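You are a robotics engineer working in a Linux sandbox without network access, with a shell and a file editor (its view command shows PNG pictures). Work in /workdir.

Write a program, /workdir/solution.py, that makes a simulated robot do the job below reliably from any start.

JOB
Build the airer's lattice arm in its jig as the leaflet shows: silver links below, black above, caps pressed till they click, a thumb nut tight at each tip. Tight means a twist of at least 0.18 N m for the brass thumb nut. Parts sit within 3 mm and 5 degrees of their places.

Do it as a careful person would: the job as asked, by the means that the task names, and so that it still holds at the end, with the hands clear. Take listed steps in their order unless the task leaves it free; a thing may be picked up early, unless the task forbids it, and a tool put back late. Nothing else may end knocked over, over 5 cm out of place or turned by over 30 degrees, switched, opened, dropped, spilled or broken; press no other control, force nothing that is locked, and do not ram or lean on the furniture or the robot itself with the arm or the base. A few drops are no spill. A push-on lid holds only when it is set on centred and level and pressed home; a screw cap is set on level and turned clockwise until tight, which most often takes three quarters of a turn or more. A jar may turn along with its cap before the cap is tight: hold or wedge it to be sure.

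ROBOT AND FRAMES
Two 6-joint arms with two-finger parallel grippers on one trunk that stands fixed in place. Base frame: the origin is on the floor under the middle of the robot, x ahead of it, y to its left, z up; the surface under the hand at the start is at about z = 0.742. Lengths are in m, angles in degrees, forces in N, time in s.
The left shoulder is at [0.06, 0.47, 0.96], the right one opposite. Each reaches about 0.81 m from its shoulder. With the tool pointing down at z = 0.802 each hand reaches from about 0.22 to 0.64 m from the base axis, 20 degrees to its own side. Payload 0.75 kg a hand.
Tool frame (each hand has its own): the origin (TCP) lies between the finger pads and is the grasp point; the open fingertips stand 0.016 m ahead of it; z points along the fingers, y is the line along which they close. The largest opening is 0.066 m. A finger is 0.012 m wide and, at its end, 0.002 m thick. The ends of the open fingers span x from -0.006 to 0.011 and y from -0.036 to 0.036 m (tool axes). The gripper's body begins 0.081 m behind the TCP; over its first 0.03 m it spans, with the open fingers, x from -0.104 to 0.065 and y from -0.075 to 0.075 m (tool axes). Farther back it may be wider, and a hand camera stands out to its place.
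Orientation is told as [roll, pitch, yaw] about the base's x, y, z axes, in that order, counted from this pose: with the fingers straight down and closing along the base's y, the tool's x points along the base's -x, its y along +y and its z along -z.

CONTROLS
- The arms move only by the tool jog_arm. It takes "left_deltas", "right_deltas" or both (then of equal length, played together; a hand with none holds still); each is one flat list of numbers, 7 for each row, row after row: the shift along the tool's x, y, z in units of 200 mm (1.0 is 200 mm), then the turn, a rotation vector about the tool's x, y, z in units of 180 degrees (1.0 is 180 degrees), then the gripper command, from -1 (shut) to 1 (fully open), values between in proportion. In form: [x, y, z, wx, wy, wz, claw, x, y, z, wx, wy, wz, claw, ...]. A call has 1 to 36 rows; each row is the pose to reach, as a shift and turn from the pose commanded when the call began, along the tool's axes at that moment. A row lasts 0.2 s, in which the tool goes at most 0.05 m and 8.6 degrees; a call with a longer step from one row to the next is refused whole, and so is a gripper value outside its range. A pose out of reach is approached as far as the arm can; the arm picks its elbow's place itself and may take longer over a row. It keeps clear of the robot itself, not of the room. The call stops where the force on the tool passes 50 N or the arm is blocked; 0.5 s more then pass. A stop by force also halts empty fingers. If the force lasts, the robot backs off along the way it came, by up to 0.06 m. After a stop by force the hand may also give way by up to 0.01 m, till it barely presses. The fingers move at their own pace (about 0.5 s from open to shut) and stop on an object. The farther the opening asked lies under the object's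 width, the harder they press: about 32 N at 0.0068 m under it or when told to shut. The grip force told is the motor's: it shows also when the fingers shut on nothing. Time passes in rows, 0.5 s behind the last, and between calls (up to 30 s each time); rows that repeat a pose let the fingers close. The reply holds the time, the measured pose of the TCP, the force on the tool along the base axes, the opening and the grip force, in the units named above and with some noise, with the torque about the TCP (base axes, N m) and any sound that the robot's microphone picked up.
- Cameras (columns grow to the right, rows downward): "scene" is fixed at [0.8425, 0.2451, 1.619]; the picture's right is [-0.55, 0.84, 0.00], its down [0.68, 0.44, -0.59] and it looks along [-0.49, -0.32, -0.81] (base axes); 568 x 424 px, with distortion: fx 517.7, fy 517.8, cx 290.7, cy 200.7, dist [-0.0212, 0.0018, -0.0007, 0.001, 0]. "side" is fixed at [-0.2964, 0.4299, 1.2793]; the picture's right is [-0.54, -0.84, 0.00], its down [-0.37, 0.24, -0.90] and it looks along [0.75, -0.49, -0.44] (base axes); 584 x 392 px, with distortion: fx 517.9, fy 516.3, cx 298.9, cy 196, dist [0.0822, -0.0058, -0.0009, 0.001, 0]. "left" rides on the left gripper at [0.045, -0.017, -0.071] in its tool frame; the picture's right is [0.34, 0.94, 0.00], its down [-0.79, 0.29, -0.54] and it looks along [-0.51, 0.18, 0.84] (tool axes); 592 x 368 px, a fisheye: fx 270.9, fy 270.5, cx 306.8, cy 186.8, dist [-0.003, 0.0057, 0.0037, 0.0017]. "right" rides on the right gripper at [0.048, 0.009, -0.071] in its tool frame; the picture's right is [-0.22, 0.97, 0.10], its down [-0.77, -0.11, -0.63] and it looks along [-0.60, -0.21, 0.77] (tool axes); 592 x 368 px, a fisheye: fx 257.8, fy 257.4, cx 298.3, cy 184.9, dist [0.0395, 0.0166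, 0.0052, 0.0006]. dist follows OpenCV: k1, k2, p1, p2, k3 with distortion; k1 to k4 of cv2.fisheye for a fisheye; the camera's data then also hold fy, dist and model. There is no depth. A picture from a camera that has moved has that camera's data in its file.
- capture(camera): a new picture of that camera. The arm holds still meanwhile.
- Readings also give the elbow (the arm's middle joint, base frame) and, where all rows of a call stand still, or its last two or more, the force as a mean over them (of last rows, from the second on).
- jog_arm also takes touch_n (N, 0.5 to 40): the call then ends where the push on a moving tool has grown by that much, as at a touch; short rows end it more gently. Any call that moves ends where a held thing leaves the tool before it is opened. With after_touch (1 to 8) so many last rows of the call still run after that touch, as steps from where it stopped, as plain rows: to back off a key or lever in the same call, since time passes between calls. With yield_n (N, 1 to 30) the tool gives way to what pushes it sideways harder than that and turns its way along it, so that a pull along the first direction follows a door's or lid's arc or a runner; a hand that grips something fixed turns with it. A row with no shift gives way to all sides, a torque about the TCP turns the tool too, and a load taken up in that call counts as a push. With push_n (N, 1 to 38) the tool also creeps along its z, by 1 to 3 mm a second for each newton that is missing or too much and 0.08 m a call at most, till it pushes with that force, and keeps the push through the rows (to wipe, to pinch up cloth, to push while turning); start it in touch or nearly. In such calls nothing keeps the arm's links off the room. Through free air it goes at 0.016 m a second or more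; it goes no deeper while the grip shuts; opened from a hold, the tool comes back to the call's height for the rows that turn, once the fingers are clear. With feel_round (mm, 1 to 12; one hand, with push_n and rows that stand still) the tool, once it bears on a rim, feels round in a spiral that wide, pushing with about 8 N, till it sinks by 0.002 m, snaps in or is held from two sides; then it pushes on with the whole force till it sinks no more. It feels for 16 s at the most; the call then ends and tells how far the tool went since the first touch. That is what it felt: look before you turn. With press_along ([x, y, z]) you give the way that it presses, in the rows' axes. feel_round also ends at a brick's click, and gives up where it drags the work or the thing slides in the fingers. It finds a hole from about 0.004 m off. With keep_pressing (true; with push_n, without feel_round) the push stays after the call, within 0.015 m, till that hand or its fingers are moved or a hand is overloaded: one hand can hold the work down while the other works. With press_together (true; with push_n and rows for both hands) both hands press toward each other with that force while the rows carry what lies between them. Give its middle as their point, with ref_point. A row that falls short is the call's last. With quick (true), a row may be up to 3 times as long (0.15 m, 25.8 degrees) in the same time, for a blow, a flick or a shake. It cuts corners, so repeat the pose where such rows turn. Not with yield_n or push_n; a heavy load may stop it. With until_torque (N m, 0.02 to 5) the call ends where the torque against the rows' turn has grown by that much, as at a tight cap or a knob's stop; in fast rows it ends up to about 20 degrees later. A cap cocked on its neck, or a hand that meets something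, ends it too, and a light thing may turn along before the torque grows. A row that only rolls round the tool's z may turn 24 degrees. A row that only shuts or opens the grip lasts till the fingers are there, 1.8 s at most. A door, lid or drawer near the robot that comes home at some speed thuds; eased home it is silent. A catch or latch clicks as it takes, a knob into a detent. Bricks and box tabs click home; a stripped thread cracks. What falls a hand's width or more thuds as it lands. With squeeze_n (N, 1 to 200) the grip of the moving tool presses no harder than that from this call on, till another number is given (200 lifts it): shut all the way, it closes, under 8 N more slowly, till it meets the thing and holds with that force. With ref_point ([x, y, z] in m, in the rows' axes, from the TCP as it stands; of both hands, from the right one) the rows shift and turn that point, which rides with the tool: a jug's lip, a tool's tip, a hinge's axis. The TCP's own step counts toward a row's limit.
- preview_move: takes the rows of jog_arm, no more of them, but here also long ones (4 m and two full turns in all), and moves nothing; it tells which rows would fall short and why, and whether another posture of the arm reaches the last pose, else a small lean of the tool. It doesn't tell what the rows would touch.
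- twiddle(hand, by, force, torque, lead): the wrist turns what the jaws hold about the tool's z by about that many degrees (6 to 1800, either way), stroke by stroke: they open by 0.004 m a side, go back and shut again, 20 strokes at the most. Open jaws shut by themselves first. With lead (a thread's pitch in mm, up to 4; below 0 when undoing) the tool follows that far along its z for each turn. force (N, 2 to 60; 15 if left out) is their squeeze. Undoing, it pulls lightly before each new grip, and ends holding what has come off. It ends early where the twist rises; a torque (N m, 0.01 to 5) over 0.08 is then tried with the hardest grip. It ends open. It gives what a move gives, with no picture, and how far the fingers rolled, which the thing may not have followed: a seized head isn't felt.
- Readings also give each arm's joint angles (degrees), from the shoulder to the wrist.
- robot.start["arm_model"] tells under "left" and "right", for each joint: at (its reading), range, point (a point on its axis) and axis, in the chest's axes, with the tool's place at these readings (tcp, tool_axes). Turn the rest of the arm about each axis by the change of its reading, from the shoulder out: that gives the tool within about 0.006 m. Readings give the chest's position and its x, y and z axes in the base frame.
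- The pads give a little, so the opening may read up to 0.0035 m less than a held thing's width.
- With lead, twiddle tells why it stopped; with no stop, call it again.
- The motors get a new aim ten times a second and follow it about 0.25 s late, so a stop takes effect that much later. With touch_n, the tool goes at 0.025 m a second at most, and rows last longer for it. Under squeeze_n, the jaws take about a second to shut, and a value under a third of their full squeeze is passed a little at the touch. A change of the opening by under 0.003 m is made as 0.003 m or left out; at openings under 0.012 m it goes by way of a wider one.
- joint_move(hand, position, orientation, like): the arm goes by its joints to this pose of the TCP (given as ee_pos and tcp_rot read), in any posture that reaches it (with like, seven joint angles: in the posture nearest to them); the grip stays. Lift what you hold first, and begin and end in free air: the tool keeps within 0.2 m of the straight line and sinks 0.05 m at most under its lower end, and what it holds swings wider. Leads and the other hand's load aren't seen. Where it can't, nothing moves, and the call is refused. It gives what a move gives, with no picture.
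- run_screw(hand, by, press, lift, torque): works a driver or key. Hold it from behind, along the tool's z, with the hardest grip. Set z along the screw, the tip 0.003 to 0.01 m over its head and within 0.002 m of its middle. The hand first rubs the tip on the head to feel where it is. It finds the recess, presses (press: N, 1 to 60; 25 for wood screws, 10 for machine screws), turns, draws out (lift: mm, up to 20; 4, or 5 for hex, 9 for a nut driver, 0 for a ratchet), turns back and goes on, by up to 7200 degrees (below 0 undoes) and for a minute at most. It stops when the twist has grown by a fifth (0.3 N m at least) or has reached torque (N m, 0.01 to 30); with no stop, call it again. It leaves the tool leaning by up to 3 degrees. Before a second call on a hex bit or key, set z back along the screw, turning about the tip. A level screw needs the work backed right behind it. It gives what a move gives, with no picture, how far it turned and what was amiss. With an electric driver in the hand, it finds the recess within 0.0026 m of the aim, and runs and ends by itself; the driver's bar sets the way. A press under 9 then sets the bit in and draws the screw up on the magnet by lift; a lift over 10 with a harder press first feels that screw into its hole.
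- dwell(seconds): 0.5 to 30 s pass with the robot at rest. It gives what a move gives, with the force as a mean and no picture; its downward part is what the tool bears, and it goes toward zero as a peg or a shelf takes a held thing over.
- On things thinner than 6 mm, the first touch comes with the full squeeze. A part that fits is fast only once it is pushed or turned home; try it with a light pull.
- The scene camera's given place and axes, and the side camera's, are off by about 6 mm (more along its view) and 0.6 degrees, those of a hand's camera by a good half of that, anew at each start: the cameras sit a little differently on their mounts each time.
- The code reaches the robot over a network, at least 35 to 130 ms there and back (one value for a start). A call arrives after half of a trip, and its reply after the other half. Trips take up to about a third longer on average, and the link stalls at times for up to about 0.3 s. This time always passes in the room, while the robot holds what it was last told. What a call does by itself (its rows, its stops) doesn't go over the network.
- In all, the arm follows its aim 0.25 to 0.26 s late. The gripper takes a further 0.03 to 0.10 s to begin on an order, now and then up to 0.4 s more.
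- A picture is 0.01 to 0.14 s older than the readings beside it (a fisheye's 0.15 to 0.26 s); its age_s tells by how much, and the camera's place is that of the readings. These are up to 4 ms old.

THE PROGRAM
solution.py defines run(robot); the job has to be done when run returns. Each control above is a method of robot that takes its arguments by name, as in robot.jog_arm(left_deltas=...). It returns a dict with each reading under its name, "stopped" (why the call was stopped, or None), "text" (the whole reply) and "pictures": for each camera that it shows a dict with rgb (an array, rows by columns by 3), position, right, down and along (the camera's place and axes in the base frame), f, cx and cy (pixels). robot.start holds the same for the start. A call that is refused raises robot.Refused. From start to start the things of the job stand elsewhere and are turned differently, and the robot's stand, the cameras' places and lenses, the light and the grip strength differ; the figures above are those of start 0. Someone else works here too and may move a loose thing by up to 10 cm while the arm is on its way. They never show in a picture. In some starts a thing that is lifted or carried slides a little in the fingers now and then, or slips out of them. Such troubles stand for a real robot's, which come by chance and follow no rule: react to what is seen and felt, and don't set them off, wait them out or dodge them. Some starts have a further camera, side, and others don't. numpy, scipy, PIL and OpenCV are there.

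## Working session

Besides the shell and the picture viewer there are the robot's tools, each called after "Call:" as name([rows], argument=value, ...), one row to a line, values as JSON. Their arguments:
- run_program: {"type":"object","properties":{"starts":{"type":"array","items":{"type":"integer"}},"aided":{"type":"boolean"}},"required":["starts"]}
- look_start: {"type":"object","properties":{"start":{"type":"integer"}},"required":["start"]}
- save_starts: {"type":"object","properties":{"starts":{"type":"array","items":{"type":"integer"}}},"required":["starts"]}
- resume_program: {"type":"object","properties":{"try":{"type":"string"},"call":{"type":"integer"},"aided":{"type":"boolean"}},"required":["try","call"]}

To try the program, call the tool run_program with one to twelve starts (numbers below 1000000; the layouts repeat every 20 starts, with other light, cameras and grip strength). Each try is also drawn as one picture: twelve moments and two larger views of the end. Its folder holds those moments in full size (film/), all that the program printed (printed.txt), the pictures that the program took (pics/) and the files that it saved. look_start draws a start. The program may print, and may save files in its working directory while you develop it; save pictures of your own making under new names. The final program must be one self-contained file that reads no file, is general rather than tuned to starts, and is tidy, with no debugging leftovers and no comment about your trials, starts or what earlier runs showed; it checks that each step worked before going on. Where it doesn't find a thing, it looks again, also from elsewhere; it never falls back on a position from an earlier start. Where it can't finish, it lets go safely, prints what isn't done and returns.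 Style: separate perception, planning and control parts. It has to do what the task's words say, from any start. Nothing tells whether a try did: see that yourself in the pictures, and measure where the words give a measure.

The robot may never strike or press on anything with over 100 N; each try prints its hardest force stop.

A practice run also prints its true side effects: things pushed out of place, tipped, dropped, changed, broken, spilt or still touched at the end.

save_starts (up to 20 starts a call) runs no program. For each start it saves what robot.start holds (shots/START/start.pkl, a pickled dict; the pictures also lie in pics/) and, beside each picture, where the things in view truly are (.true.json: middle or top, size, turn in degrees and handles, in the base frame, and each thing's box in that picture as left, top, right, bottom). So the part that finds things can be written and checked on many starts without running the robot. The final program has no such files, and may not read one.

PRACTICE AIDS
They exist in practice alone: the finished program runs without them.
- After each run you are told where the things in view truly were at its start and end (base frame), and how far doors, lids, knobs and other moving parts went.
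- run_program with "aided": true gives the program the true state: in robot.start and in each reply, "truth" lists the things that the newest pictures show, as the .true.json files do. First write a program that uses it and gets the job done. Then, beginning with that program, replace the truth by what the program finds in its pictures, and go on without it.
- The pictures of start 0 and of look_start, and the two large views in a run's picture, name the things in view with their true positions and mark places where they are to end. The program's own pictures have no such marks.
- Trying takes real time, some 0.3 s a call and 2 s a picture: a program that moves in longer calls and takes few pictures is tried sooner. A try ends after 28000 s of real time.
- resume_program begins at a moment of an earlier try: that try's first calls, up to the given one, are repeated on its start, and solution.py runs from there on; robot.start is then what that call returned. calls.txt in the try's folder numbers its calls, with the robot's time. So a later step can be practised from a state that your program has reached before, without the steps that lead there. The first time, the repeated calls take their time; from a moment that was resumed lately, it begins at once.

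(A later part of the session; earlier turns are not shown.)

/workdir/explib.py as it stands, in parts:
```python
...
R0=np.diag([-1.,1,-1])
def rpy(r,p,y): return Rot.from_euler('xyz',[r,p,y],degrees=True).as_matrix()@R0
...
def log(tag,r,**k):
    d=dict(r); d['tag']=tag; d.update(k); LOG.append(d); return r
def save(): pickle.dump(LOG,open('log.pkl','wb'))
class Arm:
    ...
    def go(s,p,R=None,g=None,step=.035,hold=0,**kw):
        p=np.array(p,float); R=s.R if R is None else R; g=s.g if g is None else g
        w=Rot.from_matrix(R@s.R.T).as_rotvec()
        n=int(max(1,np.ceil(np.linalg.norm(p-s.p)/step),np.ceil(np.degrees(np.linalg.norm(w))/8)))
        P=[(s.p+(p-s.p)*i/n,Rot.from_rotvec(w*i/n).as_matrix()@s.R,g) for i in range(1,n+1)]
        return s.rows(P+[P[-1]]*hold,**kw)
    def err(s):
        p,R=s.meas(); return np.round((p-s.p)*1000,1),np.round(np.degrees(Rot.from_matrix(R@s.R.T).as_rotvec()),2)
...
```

View /workdir/v/a.png

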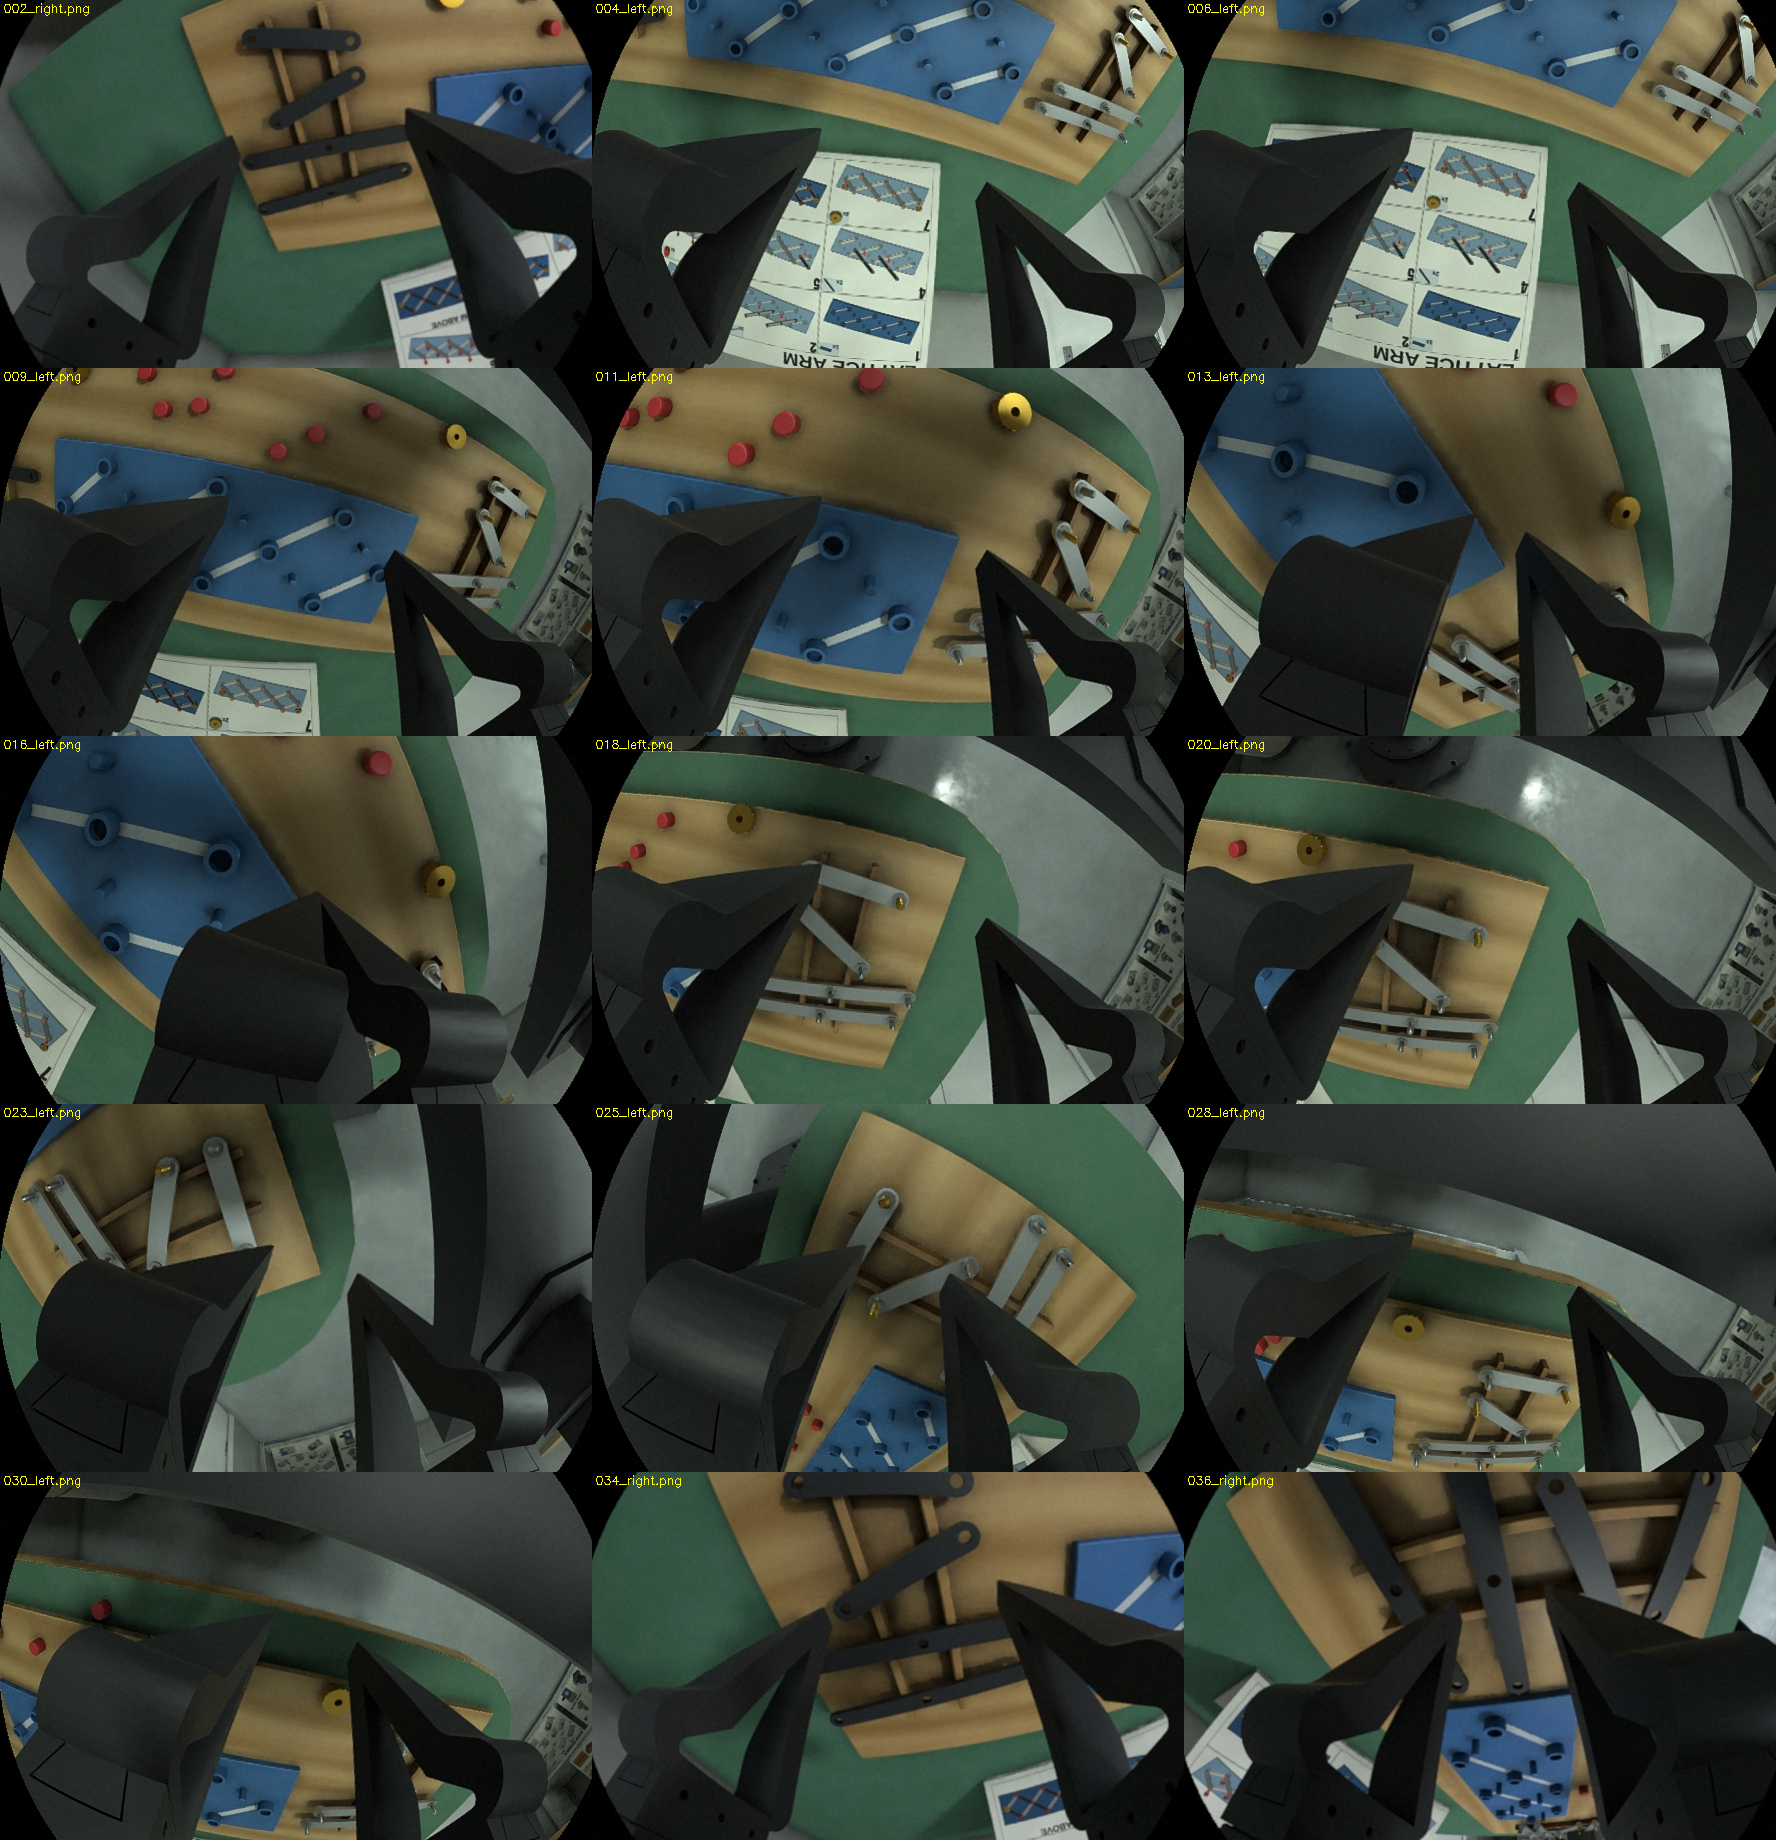

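```bash
cd /workdir; cat > t1.py <<'E'
import pickle,numpy as np,json,glob
from explib import *
np.set_printoptions(precision=4,suppress=True,linewidth=200)
for i in range(0,40,2):
    s=pickle.load(open(f'shots/{i}/start.pkl','rb'))
    o=f'{i:2d}'
    for side in('left','right'):
        p=np.array(s[side+'_ee_pos']);R=rpy(*s[side+'_tcp_rot']);c=s['pictures'][side]
        o+=f" | {np.round(R.T@(c['position']-p)*1000,0)} {np.round(R.T@c['along'],2)} r{np.round(R.T@c['right'],2)} f{c['f']} {c['model'][:4]} {c['rgb'].shape[:2]}"
    print(o)
for i in (0,1,2):
  s=pickle.load(open(f'shots/{i}/start.pkl','rb'))
  for side in('left','right'):
    m=s['arm_model'][side];P=np.array(m['point']);print(P[1],np.linalg.norm(P[3]-P[1]),np.linalg.norm(P[5]-P[3]),np.linalg.norm(P[5]-m['tcp']), m['at'], np.degrees(np.arctan2(np.hypot(*(P[3]-P[1])[:2]),(P[3]-P[1])[2]))-m['at'][1],np.degrees(np.arctan2(np.hypot(*(P[5]-P[3])[:2]),(P[5]-P[3])[2]))-m['at'][1]-m['at'][3], np.array(m['tcp'])+[0,0,.96]-s[side+'_ee_pos'])
for i in range(20):
    T={}
    for f in glob.glob(f'shots/{i}/pics/*.true.json'):
        for t in json.load(open(f))['things']: T[(t['name'],tuple(t['centre']))]=t
    a=np.mean([k[1] for k in T if 'silver' in k[0]],0);b=np.mean([k[1] for k in T if 'black' in k[0]],0)
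    print(i,a,b,(a+b)/2,[t['size'][0] for k,t in T.items() if 'long b' in k[0]][0])
E
python3 t1.py
```

```text
 0 | [ 44. -17. -71.] [-0.51  0.18  0.84] r[0.34 0.94 0.  ] f270.9 fish (368, 592) | [ 49.   9. -72.] [-0.6  -0.21  0.77] r[-0.22  0.97  0.1 ] f257.8 fish (368, 592)
 2 | [ 48. -10. -72.] [-0.52  0.08  0.85] r[0.2  0.98 0.04] f262.3 fish (368, 592) | [ 56.  16. -74.] [-0.59 -0.19  0.79] r[-0.34  0.94 -0.03] f277.3 fish (368, 592)
 4 | [ 46. -16. -72.] [-0.52  0.19  0.83] r[ 0.31  0.95 -0.02] f244.0 fish (368, 592) | [ 45.  17. -71.] [-0.53 -0.1   0.84] r[-0.21  0.98 -0.01] f295.5 fish (368, 592)
 6 | [ 50.  -8. -70.] [-0.59  0.09  0.8 ] r[0.24 0.97 0.07] f295.2 fish (368, 592) | [ 51.  19. -73.] [-0.56 -0.17  0.81] r[-0.19  0.98  0.07] f272.0 fish (368, 592)
 8 | [ 45.  -5. -68.] [-0.57  0.19  0.8 ] r[ 0.27  0.96 -0.04] f286.5 fish (368, 592) | [ 56.   9. -72.] [-0.61 -0.18  0.77] r[-0.32  0.95 -0.03] f268.0 fish (368, 592)
10 | [ 53.  -7. -74.] [-0.56  0.09  0.83] r[0.27 0.96 0.08] f280.9 fish (368, 592) | [ 57.  16. -74.] [-0.59 -0.12  0.8 ] r[-0.25  0.97 -0.04] f269.9 fish (368, 592)
12 | [ 52. -15. -73.] [-0.61  0.2   0.76] r[ 0.31  0.95 -0.01] f263.7 fish (368, 592) | [ 54.  21. -75.] [-0.65 -0.13  0.75] r[-0.28  0.96 -0.07] f252.0 fish (368, 592)
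14 | [ 52. -14. -71.] [-0.62  0.13  0.77] r[0.31 0.95 0.09] f271.5 fish (368, 592) | [ 48.  15. -70.] [-0.63 -0.16  0.76] r[-0.28  0.96 -0.03] f283.0 fish (368, 592)
16 | [ 47.  -8. -70.] [-0.61  0.18  0.77] r[ 0.19  0.98 -0.08] f290.6 fish (368, 592) | [ 56.  12. -74.] [-0.56 -0.21  0.8 ] r[-0.32  0.95  0.02] f287.6 fish (368, 592)
18 | [ 49.  -9. -74.] [-0.65  0.11  0.75] r[ 0.15  0.99 -0.01] f273.7 fish (368, 592) | [ 52.   9. -75.] [-0.53 -0.1   0.84] r[-0.24  0.97 -0.04] f265.0 fish (368, 592)
20 | [ 55.  -9. -73.] [-0.55  0.1   0.83] r[ 0.16  0.99 -0.01] f266.6 fish (368, 592) | [ 50.  19. -73.] [-0.56 -0.19  0.8 ] r[-0.33  0.94 -0.01] f256.3 fish (368, 592)
22 | [ 47. -13. -74.] [-0.6   0.15  0.78] r[ 0.21  0.98 -0.03] f290.3 fish (368, 592) | [ 50.  18. -74.] [-0.65 -0.11  0.75] r[-0.25  0.97 -0.08] f277.9 fish (368, 592)
24 | [ 50. -16. -73.] [-0.6   0.17  0.78] r[0.32 0.95 0.03] f278.6 fish (368, 592) | [ 46.  17. -72.] [-0.63 -0.16  0.76] r[-0.23  0.97  0.02] f276.2 fish (368, 592)
26 | [ 46. -17. -70.] [-0.52  0.11  0.85] r[ 0.17  0.98 -0.02] f286.4 fish (368, 592) | [ 48.  11. -71.] [-0.61 -0.19  0.77] r[-0.25  0.97  0.04] f256.2 fish (368, 592)
28 | [ 48. -12. -71.] [-0.62  0.17  0.76] r[0.28 0.96 0.01] f287.8 fish (368, 592) | [ 47.  17. -73.] [-0.52 -0.2   0.83] r[-0.29  0.96  0.05] f259.8 fish (368, 592)
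30 | [ 49. -15. -70.] [-0.51  0.2   0.84] r[ 0.23  0.97 -0.08] f288.8 fish (368, 592) | [ 47.  14. -69.] [-0.56 -0.11  0.82] r[-0.19  0.98  0.  ] f278.9 fish (368, 592)
32 | [ 54. -15. -74.] [-0.56  0.19  0.81] r[0.35 0.94 0.02] f264.7 fish (368, 592) | [ 53.  18. -74.] [-0.61 -0.18  0.77] r[-0.22  0.97  0.05] f287.6 fish (368, 592)
34 | [ 55. -14. -72.] [-0.53  0.16  0.83] r[ 0.25  0.97 -0.03] f265.8 fish (368, 592) | [ 53.  10. -70.] [-0.55 -0.14  0.82] r[-0.2   0.98  0.04] f275.7 fish (368, 592)
36 | [ 57. -11. -74.] [-0.6   0.09  0.79] r[0.16 0.99 0.  ] f244.6 fish (368, 592) | [ 55.  15. -75.] [-0.52 -0.11  0.85] r[-0.25  0.97 -0.03] f264.1 fish (368, 592)
38 | [ 55. -20. -74.] [-0.54  0.12  0.83] r[0.24 0.97 0.01] f275.7 fish (368, 592) | [ 51.  19. -73.] [-0.53 -0.1   0.84] r[-0.28  0.96 -0.06] f287.8 fish (368, 592)
[0.06 0.47 0.  ] 0.30587809663328297 0.29996634811258416 0.19971544757479326 [52.93, 21.78, 0.0, 72.3, 0.17, 86.63, 52.81] 11.230645414938742 0.011032746763433465 [ 0.      0.     -0.0001]
[ 0.06 -0.47  0.  ] 0.3058388628019663 0.3000220325242797 0.19972546157162835 [42.77, 16.43, 0.0, 82.7, -0.11, 81.79, 42.66] 11.224739104802467 -0.0011629068365976991 [-0.0002  0.0001 -0.0002]
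[0.06 0.47 0.  ] 0.3058707897135651 0.30004088054796796 0.19971627374853557 [50.52, 9.65, 0.0, 84.4, 0.04, 86.71, 50.47] 11.221553199684115 0.0017261885864456872 [-0.0001  0.0002 -0.0001]
[ 0.06 -0.47  0.  ] 0.3058690732977102 0.30005334525713917 0.199714646433355 [60.73, 19.63, 0.0, 61.17, 0.03, 99.89, 60.63] 11.217257461206621 0.014098659293537708 [ 0.     -0.0001  0.0001]
[0.06 0.47 0.  ] 0.30581384860728594 0.3000143163250714 0.19971374514539553 [52.1, 18.07, 0.0, 72.68, 0.04, 89.93, 52.0] 11.226500827778445 -0.00516943105401424 [ 0.     -0.0003 -0.0002]
[ 0.06 -0.47  0.  ] 0.30586171712066224 0.29997711579385516 0.19970971433558257 [60.13, 13.74, 0.0, 69.42, -0.02, 97.42, 60.12] 11.217794024705276 0.005082876886234544 [ 0.0001 -0.0002  0.0003]
0 [0.3938 0.273  0.774 ] [ 0.4183 -0.3272  0.769 ] [ 0.406  -0.0271  0.7715] 0.164
1 [0.4447 0.3185 0.7805] [ 0.4858 -0.286   0.775 ] [0.4652 0.0163 0.7778] 0.167
2 [0.3977 0.2933 0.7815] [ 0.4602 -0.3012  0.776 ] [ 0.429  -0.004   0.7788] 0.172
3 [0.451  0.288  0.7695] [ 0.3795 -0.3233  0.764 ] [ 0.4153 -0.0176  0.7668] 0.159
4 [0.4093 0.2797 0.7635] [ 0.455  -0.3558  0.758 ] [ 0.4321 -0.038   0.7608] 0.167
5 [0.4783 0.3227 0.7785] [ 0.433  -0.2833  0.773 ] [0.4556 0.0197 0.7757] 0.161
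6 [0.384  0.307  0.7725] [ 0.449  -0.3245  0.767 ] [ 0.4165 -0.0088  0.7698] 0.157
7 [0.4245 0.3632 0.7675] [ 0.4222 -0.233   0.761 ] [0.4234 0.0651 0.7643] 0.174
8 [0.4002 0.2875 0.7725] [ 0.4725 -0.3032  0.767 ] [ 0.4364 -0.0079  0.7698] 0.161
9 [0.4395 0.278  0.7655] [ 0.38  -0.319  0.76 ] [ 0.4098 -0.0205  0.7628] 0.164
10 [0.4088 0.327  0.781 ] [ 0.422  -0.2885  0.776 ] [0.4154 0.0193 0.7785] 0.159
11 [0.3925 0.2223 0.7775] [ 0.3813 -0.3825  0.772 ] [ 0.3869 -0.0801  0.7748] 0.157
12 [0.374  0.3245 0.775 ] [ 0.4345 -0.2942  0.769 ] [0.4042 0.0151 0.772 ] 0.18
13 [0.445  0.2712 0.7735] [ 0.3925 -0.3192  0.768 ] [ 0.4188 -0.024   0.7708] 0.168
14 [0.446  0.3263 0.7775] [ 0.4105 -0.2973  0.772 ] [0.4283 0.0145 0.7748] 0.16
15 [0.4188 0.2938 0.7645] [ 0.4137 -0.3102  0.758 ] [ 0.4163 -0.0082  0.7612] 0.18
16 [0.3618 0.393  0.7625] [ 0.421  -0.2125  0.757 ] [0.3914 0.0903 0.7597] 0.168
17 [0.379  0.3415 0.7645] [ 0.4153 -0.2728  0.758 ] [0.3971 0.0344 0.7612] 0.179
18 [0.4493 0.226  0.7805] [ 0.4313 -0.3652  0.775 ] [ 0.4403 -0.0696  0.7778] 0.159
19 [0.4158 0.252  0.77  ] [ 0.395  -0.3795  0.764 ] [ 0.4054 -0.0638  0.767 ] 0.176
```

```bash
cd /workdir; cat >> explib.py <<'E'
SH={'left':np.array([.06,.47,.96]),'right':np.array([.06,-.47,.96])}
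L1,L2,L3,BEND=.30585,.3,.19972,np.radians(11.225)
def Rz(a): c,s=np.cos(a),np.sin(a); return np.array([[c,-s,0],[s,c,0],[0,0,1]])
def Ry(a): c,s=np.cos(a),np.sin(a); return np.array([[c,0,s],[0,1,0],[-s,0,c]])
def fk(side,q):
    A=Rz(q[0]); e=SH[side]+A@Ry(q[1]+BEND)[:,2]*L1; F=A@Ry(q[1]+q[2]); w=e+F[:,2]*L2
    R=F@Rz(q[3])@Ry(q[4])@Rz(q[5]); return w+R[:,2]*L3,R
def ik(side,p,R):
    w=p-R[:,2]*L3-SH[side]; q0=np.arctan2(w[1],w[0]); d=np.linalg.norm(w)
    c=(d*d-L1*L1-L2*L2)/(2*L1*L2)
    if c>1: return None
    e=np.arccos(c); q1=np.arctan2(np.hypot(w[0],w[1]),w[2])-np.arctan2(L2*np.sin(e),L1+L2*c)-BEND; q2=e+BEND
    M=(Rz(q0)@Ry(q1+q2)).T@R
    return np.array([q0,q1,q2,np.arctan2(M[1,2],M[0,2]),np.arccos(M[2,2]),np.arctan2(M[2,1],-M[2,0])])
def qread(side,r):
    q=np.radians(np.delete(r[side+'_joint angles'],2))
    return q*([-1,1,1,-1,1,-1] if side=='left' else 1)
def jac(side,q):
    p,R=fk(side,q); J=np.zeros((6,6))
    for i in range(6):
        d=np.zeros(6); d[i]=1e-6; p2,R2=fk(side,q+d); J[:3,i]=(p2-p)/1e-6; J[3:,i]=Rot.from_matrix(R2@R.T).as_rotvec()/1e-6
    return J
def qfine(side,r):
    q=qread(side,r); p,R=fk(side,q); J=jac(side,q)
    e=np.r_[np.array(r[side+'_ee_pos'])-p,Rot.from_matrix(rpy(*r[side+'_tcp_rot'])@R.T).as_rotvec()]
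    W=np.r_[[1e4]*3,[1/.0007]*3]
    return q+np.linalg.lstsq(np.vstack([J*W[:,None],np.eye(6)/.0007]),np.r_[e*W,np.zeros(6)],rcond=None)[0]
def lean(yaw,t): return Rz(np.radians(yaw))@Ry(-np.radians(t))@R0
E
cat > e2.py <<'E'
def run(robot):
    log('start',robot.start); rng=np.random.default_rng(0)
    for side,p,R in (('left',[.44,.1,.84],lean(-45,15)),('right',[.40,-.3,.85],lean(60,0))):
        A=Arm(robot,side)
        e=Rot.from_matrix(R@R0).as_euler('xyz',degrees=True)
        r=robot.joint_move(hand=side,position=p,orientation=[float(x) for x in e]); A.p,A.R,A.last=np.array(p),R,r
        log('jm',r,side=side,cp=A.p,cR=A.R); print(r['text'],A.err())
        r=robot.dwell(seconds=3);A.last=r;log('dwell',r,side=side,cp=A.p,cR=A.R); print(A.err())
        q0=ik(side,A.p,A.R)
        for k in list(range(0,9))+list(range(7,-9,-1))+list(range(-7,1)):
            A.go(*fk(side,q0+np.radians(k*.25)*np.array([1,-1,1,1,1,1])))
        r=robot.dwell(seconds=3);A.last=r;log('dwell',r,side=side,cp=A.p,cR=A.R)
        for k in range(25):
            A.go(*fk(side,q0+np.radians(rng.uniform(-1.5,1.5,6))),hold=k%2*2)
    save()
E
cat explib.py e2.py > solution.py
```

```text
(no output)
```

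Call:
run_program(starts=[0,1])

```text
start 0: the program ran to its end; ended at 123 s after 122 calls; force stops 0; side effects: none; picture: runs/004_start0/film.png
truly, at the start (base frame, m): long silver link middle [0.459, 0.272, 0.773], turned 99.0 degrees; long silver link middle [0.427, 0.278, 0.773], turned 100.0 degrees; short silver link middle [0.371, 0.268, 0.775], turned 57.0 degrees; short silver link middle [0.318, 0.274, 0.775], turned -93.0 degrees; long black link middle [0.49, -0.329, 0.769], turned 99.0 degrees; long black link middle [0.441, -0.324, 0.769], turned 92.0 degrees; short black link middle [0.396, -0.327, 0.769], turned -69.0 degrees; short black link middle [0.346, -0.329, 0.769], turned -104.0 degrees; red pivot cap middle [0.305, 0.079, 0.759], turned -165.0 degrees; red pivot cap middle [0.272, -0.043, 0.748], turned 62.0 degrees; red pivot cap middle [0.309, -0.052, 0.759], turned -50.0 degrees; red pivot cap middle [0.323, -0.123, 0.759], turned -29.0 degrees; red pivot cap middle [0.342, 0.038, 0.759], turned 68.0 degrees; red pivot cap middle [0.366, 0.012, 0.759], turned 56.0 degrees; brass thumb nut middle [0.29, 0.167, 0.759], turned 177.0 degrees; red pivot cap middle [0.344, -0.064, 0.759], turned -175.0 degrees
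truly, at the end (base frame, m): long silver link middle [0.459, 0.272, 0.773], turned 99.0 degrees; long silver link middle [0.427, 0.278, 0.773], turned 100.0 degrees; short silver link middle [0.371, 0.268, 0.775], turned 57.0 degrees; short silver link middle [0.318, 0.274, 0.775], turned -93.0 degrees; long black link middle [0.49, -0.329, 0.769], turned 99.0 degrees; long black link middle [0.441, -0.324, 0.769], turned 92.0 degrees; short black link middle [0.396, -0.327, 0.769], turned -69.0 degrees; short black link middle [0.346, -0.329, 0.769], turned -104.0 degrees; red pivot cap middle [0.305, 0.079, 0.759], turned -165.0 degrees; red pivot cap middle [0.272, -0.043, 0.748], turned 62.0 degrees; red pivot cap middle [0.309, -0.052, 0.759], turned -50.0 degrees; red pivot cap middle [0.323, -0.123, 0.759], turned -29.0 degrees; red pivot cap middle [0.342, 0.038, 0.759], turned 68.0 degrees; red pivot cap middle [0.366, 0.012, 0.759], turned 56.0 degrees; brass thumb nut middle [0.29, 0.167, 0.759], turned 177.0 degrees; red pivot cap middle [0.344, -0.064, 0.759], turned -175.0 degrees
time_s: 1.6
left_ee_pos: [0.4376, 0.1004, 0.8376]
left_tcp_rot: [0.0, -14.5, -44.8]
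left_force: [1.8, -1.0, 1.5]
left_moment: [0.13, 0.15, -0.01]
left_gripper_width: 0.066
left_finger_force: 0.1
left_joint angles: [44.3, 33.7, 0.0, 85.3, 0.2, 46.5, -0.6]
left_elbow: [0.2151, 0.3189, 1.176]
right_ee_pos: [0.3796, -0.1754, 0.9838]
right_tcp_rot: [-0.8, 0.6, 0.1]
right_force: [0.8, 0.1, 1.2]
right_moment: [-0.14, 0.09, -0.01]
right_gripper_width: 0.066
right_finger_force: 0.0
right_joint angles: [42.8, 16.4, 0.0, 82.7, -0.1, 81.9, 42.7]
right_elbow: [0.1641, -0.3738, 1.2309]
chest position: [-0.0001, -0.0, 0.9601]
chest axes: [[1.0, 0.0, 0.0], [0.0, 1.0, 0.0], [0.0, 0.0, 1.0]] (array([-2.4,  0.4, -2.4]), array([0.35, 0.35, 0.2 ]))
(array([-2.3,  0.4, -2.8]), array([0.28, 0.28, 0.2 ]))
time_s: 62.9
left_ee_pos: [0.4397, 0.1003, 0.8263]
left_tcp_rot: [0.9, -13.9, -46.7]
left_force: [-4.7, 5.3, 0.3]
left_moment: [-0.01, 0.05, 0.02]
left_gripper_width: 0.066
left_finger_force: 0.0
left_joint angles: [44.4, 35.4, 0.0, 84.6, -0.5, 46.2, -1.9]
left_elbow: [0.219, 0.3139, 1.17]
right_ee_pos: [0.3997, -0.2984, 0.8498]
right_tcp_rot: [0.0, 0.4, 59.7]
right_force: [1.7, 1.5, 2.9]
right_moment: [-0.07, 0.15, -0.05]
right_gripper_width: 0.066
right_finger_force: 0.0
right_joint angles: [26.9, 16.5, 0.0, 110.6, -0.3, 53.2, -32.7]
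right_elbow: [0.187, -0.4062, 1.231]
chest position: [-0.0001, -0.0, 0.9601]
chest axes: [[1.0, 0.0, 0.0], [0.0, 1.0, 0.0], [0.0, 0.0, 1.0]] (array([-0.3,  1.6, -0.2]), array([-0.35,  0.2 , -0.3 ]))
(array([-0.4,  1.2, -0.6]), array([-0.35,  0.2 , -0.3 ]))

start 1: the program ran to its end; ended at 123 s after 122 calls; force stops 0; side effects: none; picture: runs/004_start1/film.png
truly, at the start (base frame, m): long silver link middle [0.532, 0.322, 0.78], turned 112.0 degrees; long silver link middle [0.472, 0.326, 0.78], turned 109.0 degrees; short silver link middle [0.403, 0.317, 0.781], turned -90.0 degrees; short silver link middle [0.372, 0.309, 0.781], turned 94.0 degrees; long black link middle [0.554, -0.282, 0.775], turned -99.0 degrees; long black link middle [0.512, -0.288, 0.775], turned -103.0 degrees; short black link middle [0.462, -0.286, 0.775], turned -91.0 degrees; short black link middle [0.415, -0.288, 0.775], turned 119.0 degrees; red pivot cap middle [0.326, 0.091, 0.754], turned 100.0 degrees; red pivot cap middle [0.374, 0.059, 0.765], turned 123.0 degrees; red pivot cap middle [0.368, -0.047, 0.765], turned -152.0 degrees; red pivot cap middle [0.361, -0.086, 0.765], turned -93.0 degrees; red pivot cap middle [0.409, 0.129, 0.765], turned -113.0 degrees; red pivot cap middle [0.377, 0.024, 0.765], turned -8.0 degrees; brass thumb nut middle [0.356, 0.228, 0.765], turned 35.0 degrees; red pivot cap middle [0.414, -0.021, 0.765], turned 94.0 degrees
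truly, at the end (base frame, m): long silver link middle [0.532, 0.322, 0.78], turned 112.0 degrees; long silver link middle [0.472, 0.326, 0.78], turned 109.0 degrees; short silver link middle [0.403, 0.317, 0.781], turned -90.0 degrees; short silver link middle [0.372, 0.309, 0.781], turned 94.0 degrees; long black link middle [0.554, -0.282, 0.775], turned -99.0 degrees; long black link middle [0.512, -0.288, 0.775], turned -103.0 degrees; short black link middle [0.462, -0.286, 0.775], turned -91.0 degrees; short black link middle [0.415, -0.288, 0.775], turned 119.0 degrees; red pivot cap middle [0.326, 0.091, 0.754], turned 100.0 degrees; red pivot cap middle [0.374, 0.059, 0.765], turned 123.0 degrees; red pivot cap middle [0.368, -0.047, 0.765], turned -152.0 degrees; red pivot cap middle [0.361, -0.086, 0.765], turned -93.0 degrees; red pivot cap middle [0.409, 0.129, 0.765], turned -113.0 degrees; red pivot cap middle [0.377, 0.024, 0.765], turned -8.0 degrees; brass thumb nut middle [0.356, 0.228, 0.765], turned 35.0 degrees; red pivot cap middle [0.414, -0.021, 0.765], turned 94.0 degrees
time_s: 1.6
left_ee_pos: [0.4384, 0.0996, 0.8381]
left_tcp_rot: [-0.2, -14.5, -44.9]
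left_force: [0.7, -2.2, 2.8]
left_moment: [0.1, 0.08, -0.01]
left_gripper_width: 0.066
left_finger_force: 0.0
left_joint angles: [44.2, 33.9, 0.0, 84.8, 0.6, 46.9, -1.2]
left_elbow: [0.2151, 0.319, 1.1759]
right_ee_pos: [0.2807, -0.0771, 1.0702]
right_tcp_rot: [-0.6, 0.3, 0.0]
right_force: [2.7, 5.1, 4.1]
right_moment: [-0.15, 0.18, 0.04]
right_gripper_width: 0.066
right_finger_force: 0.1
right_joint angles: [60.7, 19.6, 0.0, 61.3, 0.0, 99.8, 60.6]
right_elbow: [0.1371, -0.333, 1.2231]
chest position: [0.0, -0.0002, 0.9601]
chest axes: [[1.0, 0.0, 0.0], [0.0, 1.0, 0.0], [0.0, 0.0, 1.0]] (array([-1.6, -0.4, -1.9]), array([0.22, 0.49, 0.05]))
(array([-1.2, -0.7, -2.3]), array([ 0.15,  0.42, -0.15]))
time_s: 63.4
left_ee_pos: [0.4403, 0.0997, 0.8275]
left_tcp_rot: [1.0, -14.0, -46.7]
left_force: [-6.5, 6.4, 0.6]
left_moment: [0.06, 0.15, 0.01]
left_gripper_width: 0.066
left_finger_force: 0.1
left_joint angles: [44.4, 35.3, 0.0, 84.5, -0.6, 46.2, -1.9]
left_elbow: [0.2189, 0.315, 1.1701]
right_ee_pos: [0.3958, -0.3005, 0.8369]
right_tcp_rot: [1.4, 2.0, 60.1]
right_force: [5.8, 4.0, -2.5]
right_moment: [-0.13, 0.18, 0.0]
right_gripper_width: 0.066
right_finger_force: 0.0
right_joint angles: [26.7, 18.5, 0.0, 110.6, 0.0, 53.4, -33.4]
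right_elbow: [0.1951, -0.402, 1.226]
chest position: [0.0, -0.0002, 0.9601]
chest axes: [[1.0, 0.0, 0.0], [0.0, 1.0, 0.0], [0.0, 0.0, 1.0]] (array([ -4.2,  -0.5, -13.1]), array([-1.03,  2.21,  0.08]))
(array([ -4.2,  -1. , -13.5]), array([-0.95,  2.16,  0.08]))
```

```bash
cd /workdir; ls runs; cat > t2.py <<'E'
import pickle,sys
from explib import *
np.set_printoptions(precision=2,suppress=True,linewidth=200,floatmode='fixed',sign=' ')
L=pickle.load(open(sys.argv[1]+'/log.pkl','rb'))
for side in sys.argv[2:]:
  q0=None
  for r in L[1:]:
    if r['side']!=side: continue
    qc=ik(side,r['cp'],r['cR']); q=qfine(side,r)
    if q0 is None: q0=qc;qp=q
    tau=jac(side,q).T@np.r_[r[side+'_force'],r[side+'_moment']]
    print(r['tag'][:2],'dq',np.degrees(q-qp),'c-q',np.degrees(qc-q),'tau',tau); qp=q
E
python3 t2.py $(ls -d runs/*start0|tail -1) left
```

```text
003_start0
004_start0
004_start1
jm dq [ 0.00  0.00  0.00  0.00  0.00  0.00] c-q [ 0.18 -0.13 -0.18 -0.11 -0.19  0.43] tau [ 0.28 -0.84 -0.94  0.07 -0.26  0.01]
dw dq [ 0.02  0.01  0.07 -0.02 -0.15  0.07] c-q [ 0.16 -0.14 -0.26 -0.08 -0.04  0.37] tau [ 0.29 -1.47 -1.09  0.07 -0.16 -0.00]
jo dq [ 0.00  0.00  0.00  0.00  0.00  0.00] c-q [ 0.16 -0.14 -0.26 -0.08 -0.04  0.37] tau [-0.50 -1.71 -1.33 -0.16 -0.24 -0.03]
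jo dq [ 0.15  0.01  0.14  0.23  0.04  0.43] c-q [ 0.26 -0.40 -0.14 -0.06  0.17  0.18] tau [-0.43 -0.70 -0.09 -0.20  0.03 -0.05]
jo dq [ 0.25  0.01  0.41 -0.01 -0.01  0.38] c-q [ 0.26 -0.66 -0.30  0.20  0.43  0.06] tau [-0.32 -0.61 -1.12 -0.16 -0.61 -0.05]
jo dq [ 0.33  0.03  0.17  0.22  0.08  0.14] c-q [ 0.18 -0.94 -0.22  0.23  0.60  0.17] tau [ 0.34 -0.40 -1.26  0.01 -0.87 -0.06]
jo dq [ 0.26 -0.04  0.05  0.46  0.56  0.07] c-q [ 0.18 -1.15 -0.01  0.02  0.29  0.35] tau [ 0.24 -0.54 -1.14 -0.03 -0.77 -0.07]
jo dq [ 0.27  0.00  0.17  0.13  0.45  0.64] c-q [ 0.16 -1.41  0.07  0.14  0.09 -0.04] tau [ 0.22 -0.29 -0.67 -0.02 -0.49 -0.05]
jo dq [ 0.27 -0.00  0.27  0.19 -0.00  0.07] c-q [ 0.14 -1.65  0.05  0.20  0.34  0.14] tau [-0.35 -0.56 -1.89 -0.15 -1.25 -0.04]
jo dq [ 0.27 -0.01  0.18  0.10  0.34  0.21] c-q [ 0.11 -1.90  0.12  0.36  0.25  0.19] tau [-0.25  0.32 -1.33 -0.14 -1.15 -0.04]
jo dq [ 0.18 -0.02  0.25  0.50  0.39  0.38] c-q [ 0.18 -2.13  0.11  0.11  0.11  0.06] tau [-0.13 -0.30 -2.26 -0.13 -1.57 -0.09]
jo dq [-0.04 -0.01  0.05  0.00  0.00 -0.02] c-q [-0.03 -1.87 -0.18 -0.14 -0.15 -0.17] tau [ 0.45 -0.01 -0.64  0.14 -0.44 -0.01]
jo dq [-0.11  0.05 -0.04 -0.39 -0.12 -0.27] c-q [-0.16 -1.67 -0.39 -0.00 -0.28 -0.14] tau [ 0.05  0.19 -0.90  0.08 -0.54  0.04]
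jo dq [-0.29  0.00 -0.01 -0.02 -0.20 -0.29] c-q [-0.12 -1.42 -0.63 -0.23 -0.33 -0.10] tau [-0.12  1.14  1.29 -0.02  0.65  0.02]
jo dq [-0.13 -0.03 -0.00 -0.49 -0.21 -0.10] c-q [-0.24 -1.14 -0.88  0.00 -0.37 -0.25] tau [ 0.08  1.03  1.66  0.10  0.93  0.04]
jo dq [-0.41  0.01 -0.19 -0.02 -0.30 -0.40] c-q [-0.08 -0.90 -0.94 -0.23 -0.32 -0.11] tau [ 0.07  0.59  1.69  0.03  1.08  0.01]
jo dq [-0.23 -0.00 -0.28 -0.53 -0.49 -0.08] c-q [-0.10 -0.65 -0.91  0.04 -0.08 -0.27] tau [ 0.05  0.64  1.77  0.06  1.14  0.03]
jo dq [-0.30 -0.00 -0.33 -0.05  0.00 -0.13] c-q [-0.05 -0.40 -0.83 -0.15 -0.33 -0.39] tau [ 0.52  0.31  1.83  0.17  1.19  0.02]
jo dq [-0.18  0.19 -0.37 -0.32 -0.19 -0.37] c-q [-0.12 -0.34 -0.71 -0.08 -0.39 -0.27] tau [-0.36  0.45  2.45 -0.08  1.64  0.02]
jo dq [-0.24  0.29 -0.40 -0.21 -0.09 -0.14] c-q [-0.13 -0.38 -0.56 -0.12 -0.54 -0.37] tau [ 0.17  0.51  2.35  0.12  1.57  0.03]
jo dq [-0.23  0.32 -0.32 -0.15 -0.21 -0.45] c-q [-0.16 -0.45 -0.49 -0.23 -0.58 -0.17] tau [ 0.32  0.24  2.15  0.12  1.53  0.01]
jo dq [-0.27  0.24 -0.33 -0.24 -0.30 -0.10] c-q [-0.14 -0.44 -0.40 -0.24 -0.53 -0.32] tau [ 0.09 -0.65  0.89  0.07  0.93  0.03]
jo dq [-0.34  0.13 -0.04 -0.01 -0.28 -0.80] c-q [-0.05 -0.32 -0.62 -0.49 -0.50  0.23] tau [-0.11  0.17  1.67  0.02  1.24  0.03]
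jo dq [-0.16  0.27 -0.13 -0.29 -0.42  0.08] c-q [-0.14 -0.34 -0.73 -0.45 -0.32 -0.09] tau [ 0.01 -0.11  2.07  0.10  1.57  0.07]
jo dq [-0.22  0.37 -0.50 -0.59 -0.11 -0.29] c-q [-0.16 -0.46 -0.48 -0.11 -0.46 -0.05] tau [ 0.02 -0.01  1.71  0.14  1.29  0.09]
jo dq [-0.33  0.18 -0.06 -0.14 -0.39 -0.11] c-q [-0.09 -0.39 -0.68 -0.22 -0.32 -0.20] tau [-0.29  1.01  2.79  0.07  1.73  0.09]
jo dq [-0.34  0.26 -0.32 -0.07 -0.09 -0.78] c-q [ 0.00 -0.40 -0.61 -0.40 -0.48  0.33] tau [-0.28  0.34  2.35 -0.02  1.63  0.03]
jo dq [ 0.16  0.01 -0.05 -0.21 -0.21  0.41] c-q [ 0.09 -0.66 -0.30  0.06 -0.03  0.17] tau [-0.04 -0.55 -0.56  0.05 -0.09  0.03]
jo dq [ 0.16  0.00  0.03  0.28  0.11  0.07] c-q [ 0.18 -0.91 -0.09  0.03  0.12  0.35] tau [ 0.54 -0.74 -0.10  0.09  0.03 -0.03]
jo dq [ 0.35  0.02  0.18  0.03  0.20  0.79] c-q [ 0.08 -1.18 -0.02  0.25  0.17 -0.19] tau [ 0.15 -0.77 -1.40 -0.05 -0.86 -0.05]
jo dq [ 0.34 -0.02  0.18  0.19  0.58  0.33] c-q [-0.01 -1.41  0.05  0.31 -0.16 -0.28] tau [-0.64  0.07 -0.24 -0.22 -0.31 -0.04]
jo dq [ 0.23 -0.00  0.34  0.16  0.14  0.05] c-q [ 0.02 -1.66 -0.04  0.39 -0.05 -0.08] tau [-0.24  0.10 -0.77 -0.14 -0.68 -0.03]
jo dq [ 0.11  0.05  0.40  0.70  0.07 -0.10] c-q [ 0.16 -1.95 -0.19 -0.06  0.12  0.27] tau [-0.82 -0.05 -1.97 -0.29 -1.27 -0.05]
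jo dq [ 0.46 -0.03  0.36  0.02 -0.02  0.42] c-q [-0.05 -2.17 -0.30  0.17  0.39  0.10] tau [-0.12 -0.31 -2.16 -0.04 -1.41 -0.01]
jo dq [ 0.11  0.00  0.33  0.30  0.10  0.39] c-q [ 0.08 -2.42 -0.38  0.12  0.54 -0.04] tau [-0.12  0.75 -1.56 -0.05 -1.44 -0.03]
dw dq [ 0.11 -0.03  0.01  0.00  0.32  0.00] c-q [-0.02 -2.39 -0.39  0.11  0.22 -0.04] tau [-0.21  0.93 -1.02 -0.01 -1.12  0.03]
jo dq [ 0.28 -0.46 -1.05 -0.98  1.28  0.81] c-q [ 0.11 -2.63 -0.72 -0.36 -0.12  0.38] tau [-0.22  2.40  1.47  0.02  0.12  0.05]
jo dq [-0.00  0.00  1.06  2.67  0.03 -2.50] c-q [ 0.02 -1.25 -0.28 -0.28 -0.14  0.15] tau [-0.22 -0.67 -1.79 -0.08 -1.01 -0.01]
jo dq [ 0.69 -0.44  0.06 -2.37  0.19  1.79] c-q [ 0.08 -2.89  0.22 -0.18 -0.19 -0.03] tau [-0.37  0.76 -1.63 -0.09 -1.49 -0.02]
jo dq [-1.48 -0.12 -1.20 -0.22 -0.38  0.04] c-q [-0.11 -1.60 -0.69 -0.12 -0.38  0.25] tau [ 0.35  1.18  1.52  0.08  0.82 -0.02]
jo dq [ 0.64  0.08  2.08  2.20 -0.23  0.25] c-q [ 0.20 -1.80  0.15  0.25 -0.11  0.01] tau [ 0.22 -0.44 -1.93 -0.02 -1.03 -0.08]
jo dq [ 0.02 -0.05 -1.39 -0.05 -0.50 -1.12] c-q [ 0.39 -1.74 -1.05 -0.48 -0.09  0.10] tau [-0.18  1.57  1.55  0.01  0.73  0.06]
jo dq [-0.13  0.10  0.77 -1.43  0.40  0.04] c-q [-0.09 -0.34  0.57 -0.14 -0.35  0.09] tau [-0.03 -1.37 -1.15  0.09 -0.47  0.07]
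jo dq [ 0.01 -0.04 -0.85  1.38 -0.80  0.80] c-q [ 0.22 -1.96 -0.21  0.07 -0.58  0.20] tau [-0.52  1.55  1.87 -0.23  0.89 -0.05]
jo dq [-1.20  0.05  0.44 -1.31  1.44 -1.42] c-q [-0.11 -0.52  0.53 -0.57 -0.07 -0.08] tau [ 0.08 -1.26 -0.95  0.09 -0.38  0.04]
jo dq [ 0.57 -0.05 -0.05  1.09 -1.51 -0.19] c-q [ 0.07 -2.52 -0.43  0.01 -0.49  0.09] tau [ 0.23  1.60  1.26  0.00  0.50 -0.04]
jo dq [ 0.03 -0.02 -0.87 -0.27 -0.01  1.49] c-q [ 0.25 -2.36 -0.64 -0.37 -0.28  0.47] tau [-0.06  1.47  1.14  0.04  0.46  0.01]
jo dq [-0.36  0.31  0.24 -1.60  0.29  1.12] c-q [-0.00 -0.43 -0.06 -0.20  0.42  0.11] tau [-0.02 -1.09 -0.74  0.05 -0.32  0.04]
jo dq [ 0.53  0.06  0.33  0.46  0.11  0.20] c-q [ 0.19 -0.45  0.02  0.30  0.29  0.11] tau [-0.20 -1.29 -0.97 -0.15 -0.40 -0.07]
jo dq [ 1.60 -0.04  0.82  0.32  0.02 -0.40] c-q [ 0.11 -1.89 -0.03  0.19 -0.00 -0.11] tau [-0.03 -0.76 -2.29 -0.06 -1.24 -0.03]
jo dq [-1.32  0.01 -0.05  1.07 -0.82 -0.10] c-q [-0.17 -1.08 -0.12  0.43 -0.43 -0.19] tau [-0.04 -0.53 -0.13 -0.09  0.21 -0.04]
jo dq [ 1.33  0.05 -1.61  0.13  2.20  0.57] c-q [ 0.04 -0.43 -0.60  0.09 -0.03 -0.08] tau [ 0.13  0.41  2.48  0.08  1.48  0.03]
jo dq [-2.19  0.04  1.80 -0.04 -1.05 -2.21] c-q [-0.10 -0.45  0.22  0.01 -0.49 -0.04] tau [ 0.08 -1.35 -1.37  0.02 -0.39 -0.01]
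jo dq [ 1.55 -0.04 -0.77 -0.48 -0.34  1.62] c-q [ 0.31 -0.56 -0.88 -0.37 -0.26  0.43] tau [ 0.17  0.87  2.21  0.11  1.27  0.04]
jo dq [-1.74  0.02  0.53 -1.91  0.03 -1.82] c-q [-0.24 -1.15 -0.36  0.01  0.54 -0.49] tau [ 0.14 -0.43 -1.40  0.14 -0.81  0.08]
jo dq [ 1.86 -0.02  0.77 -0.10  0.57 -0.19] c-q [ 0.06 -1.79 -0.19  0.23  0.34 -0.14] tau [-0.17 -0.23 -1.65 -0.02 -1.21  0.02]
jo dq [-1.06  0.01  0.02  1.61 -1.00  0.11] c-q [-0.12 -2.05 -0.09  0.10 -0.41  0.27] tau [-0.08  0.03 -2.24 -0.11 -1.41 -0.05]
jo dq [ 1.59 -0.04 -1.73 -0.82  0.23  1.51] c-q [-0.08 -2.63 -0.89  0.10  0.35 -0.30] tau [-0.18  2.42  1.57  0.00  0.22  0.02]
jo dq [ 0.01 -0.00 -0.00  0.09  0.76  0.07] c-q [-0.32 -1.62 -0.40  0.38  0.28 -0.15] tau [ 0.12  0.33 -0.52 -0.01 -0.50 -0.02]
jo dq [ 0.16 -0.00  0.64  0.40  0.04 -1.00] c-q [-0.03 -2.20 -0.25  0.52  0.34 -0.60] tau [-0.18  0.54 -1.76 -0.11 -1.46 -0.04]
jo dq [-1.62  0.02 -0.74  1.04 -0.82  1.05] c-q [-0.07 -0.59 -1.03  0.17 -0.14  0.40] tau [ 0.01  0.49  1.85 -0.10  1.25 -0.06]
```

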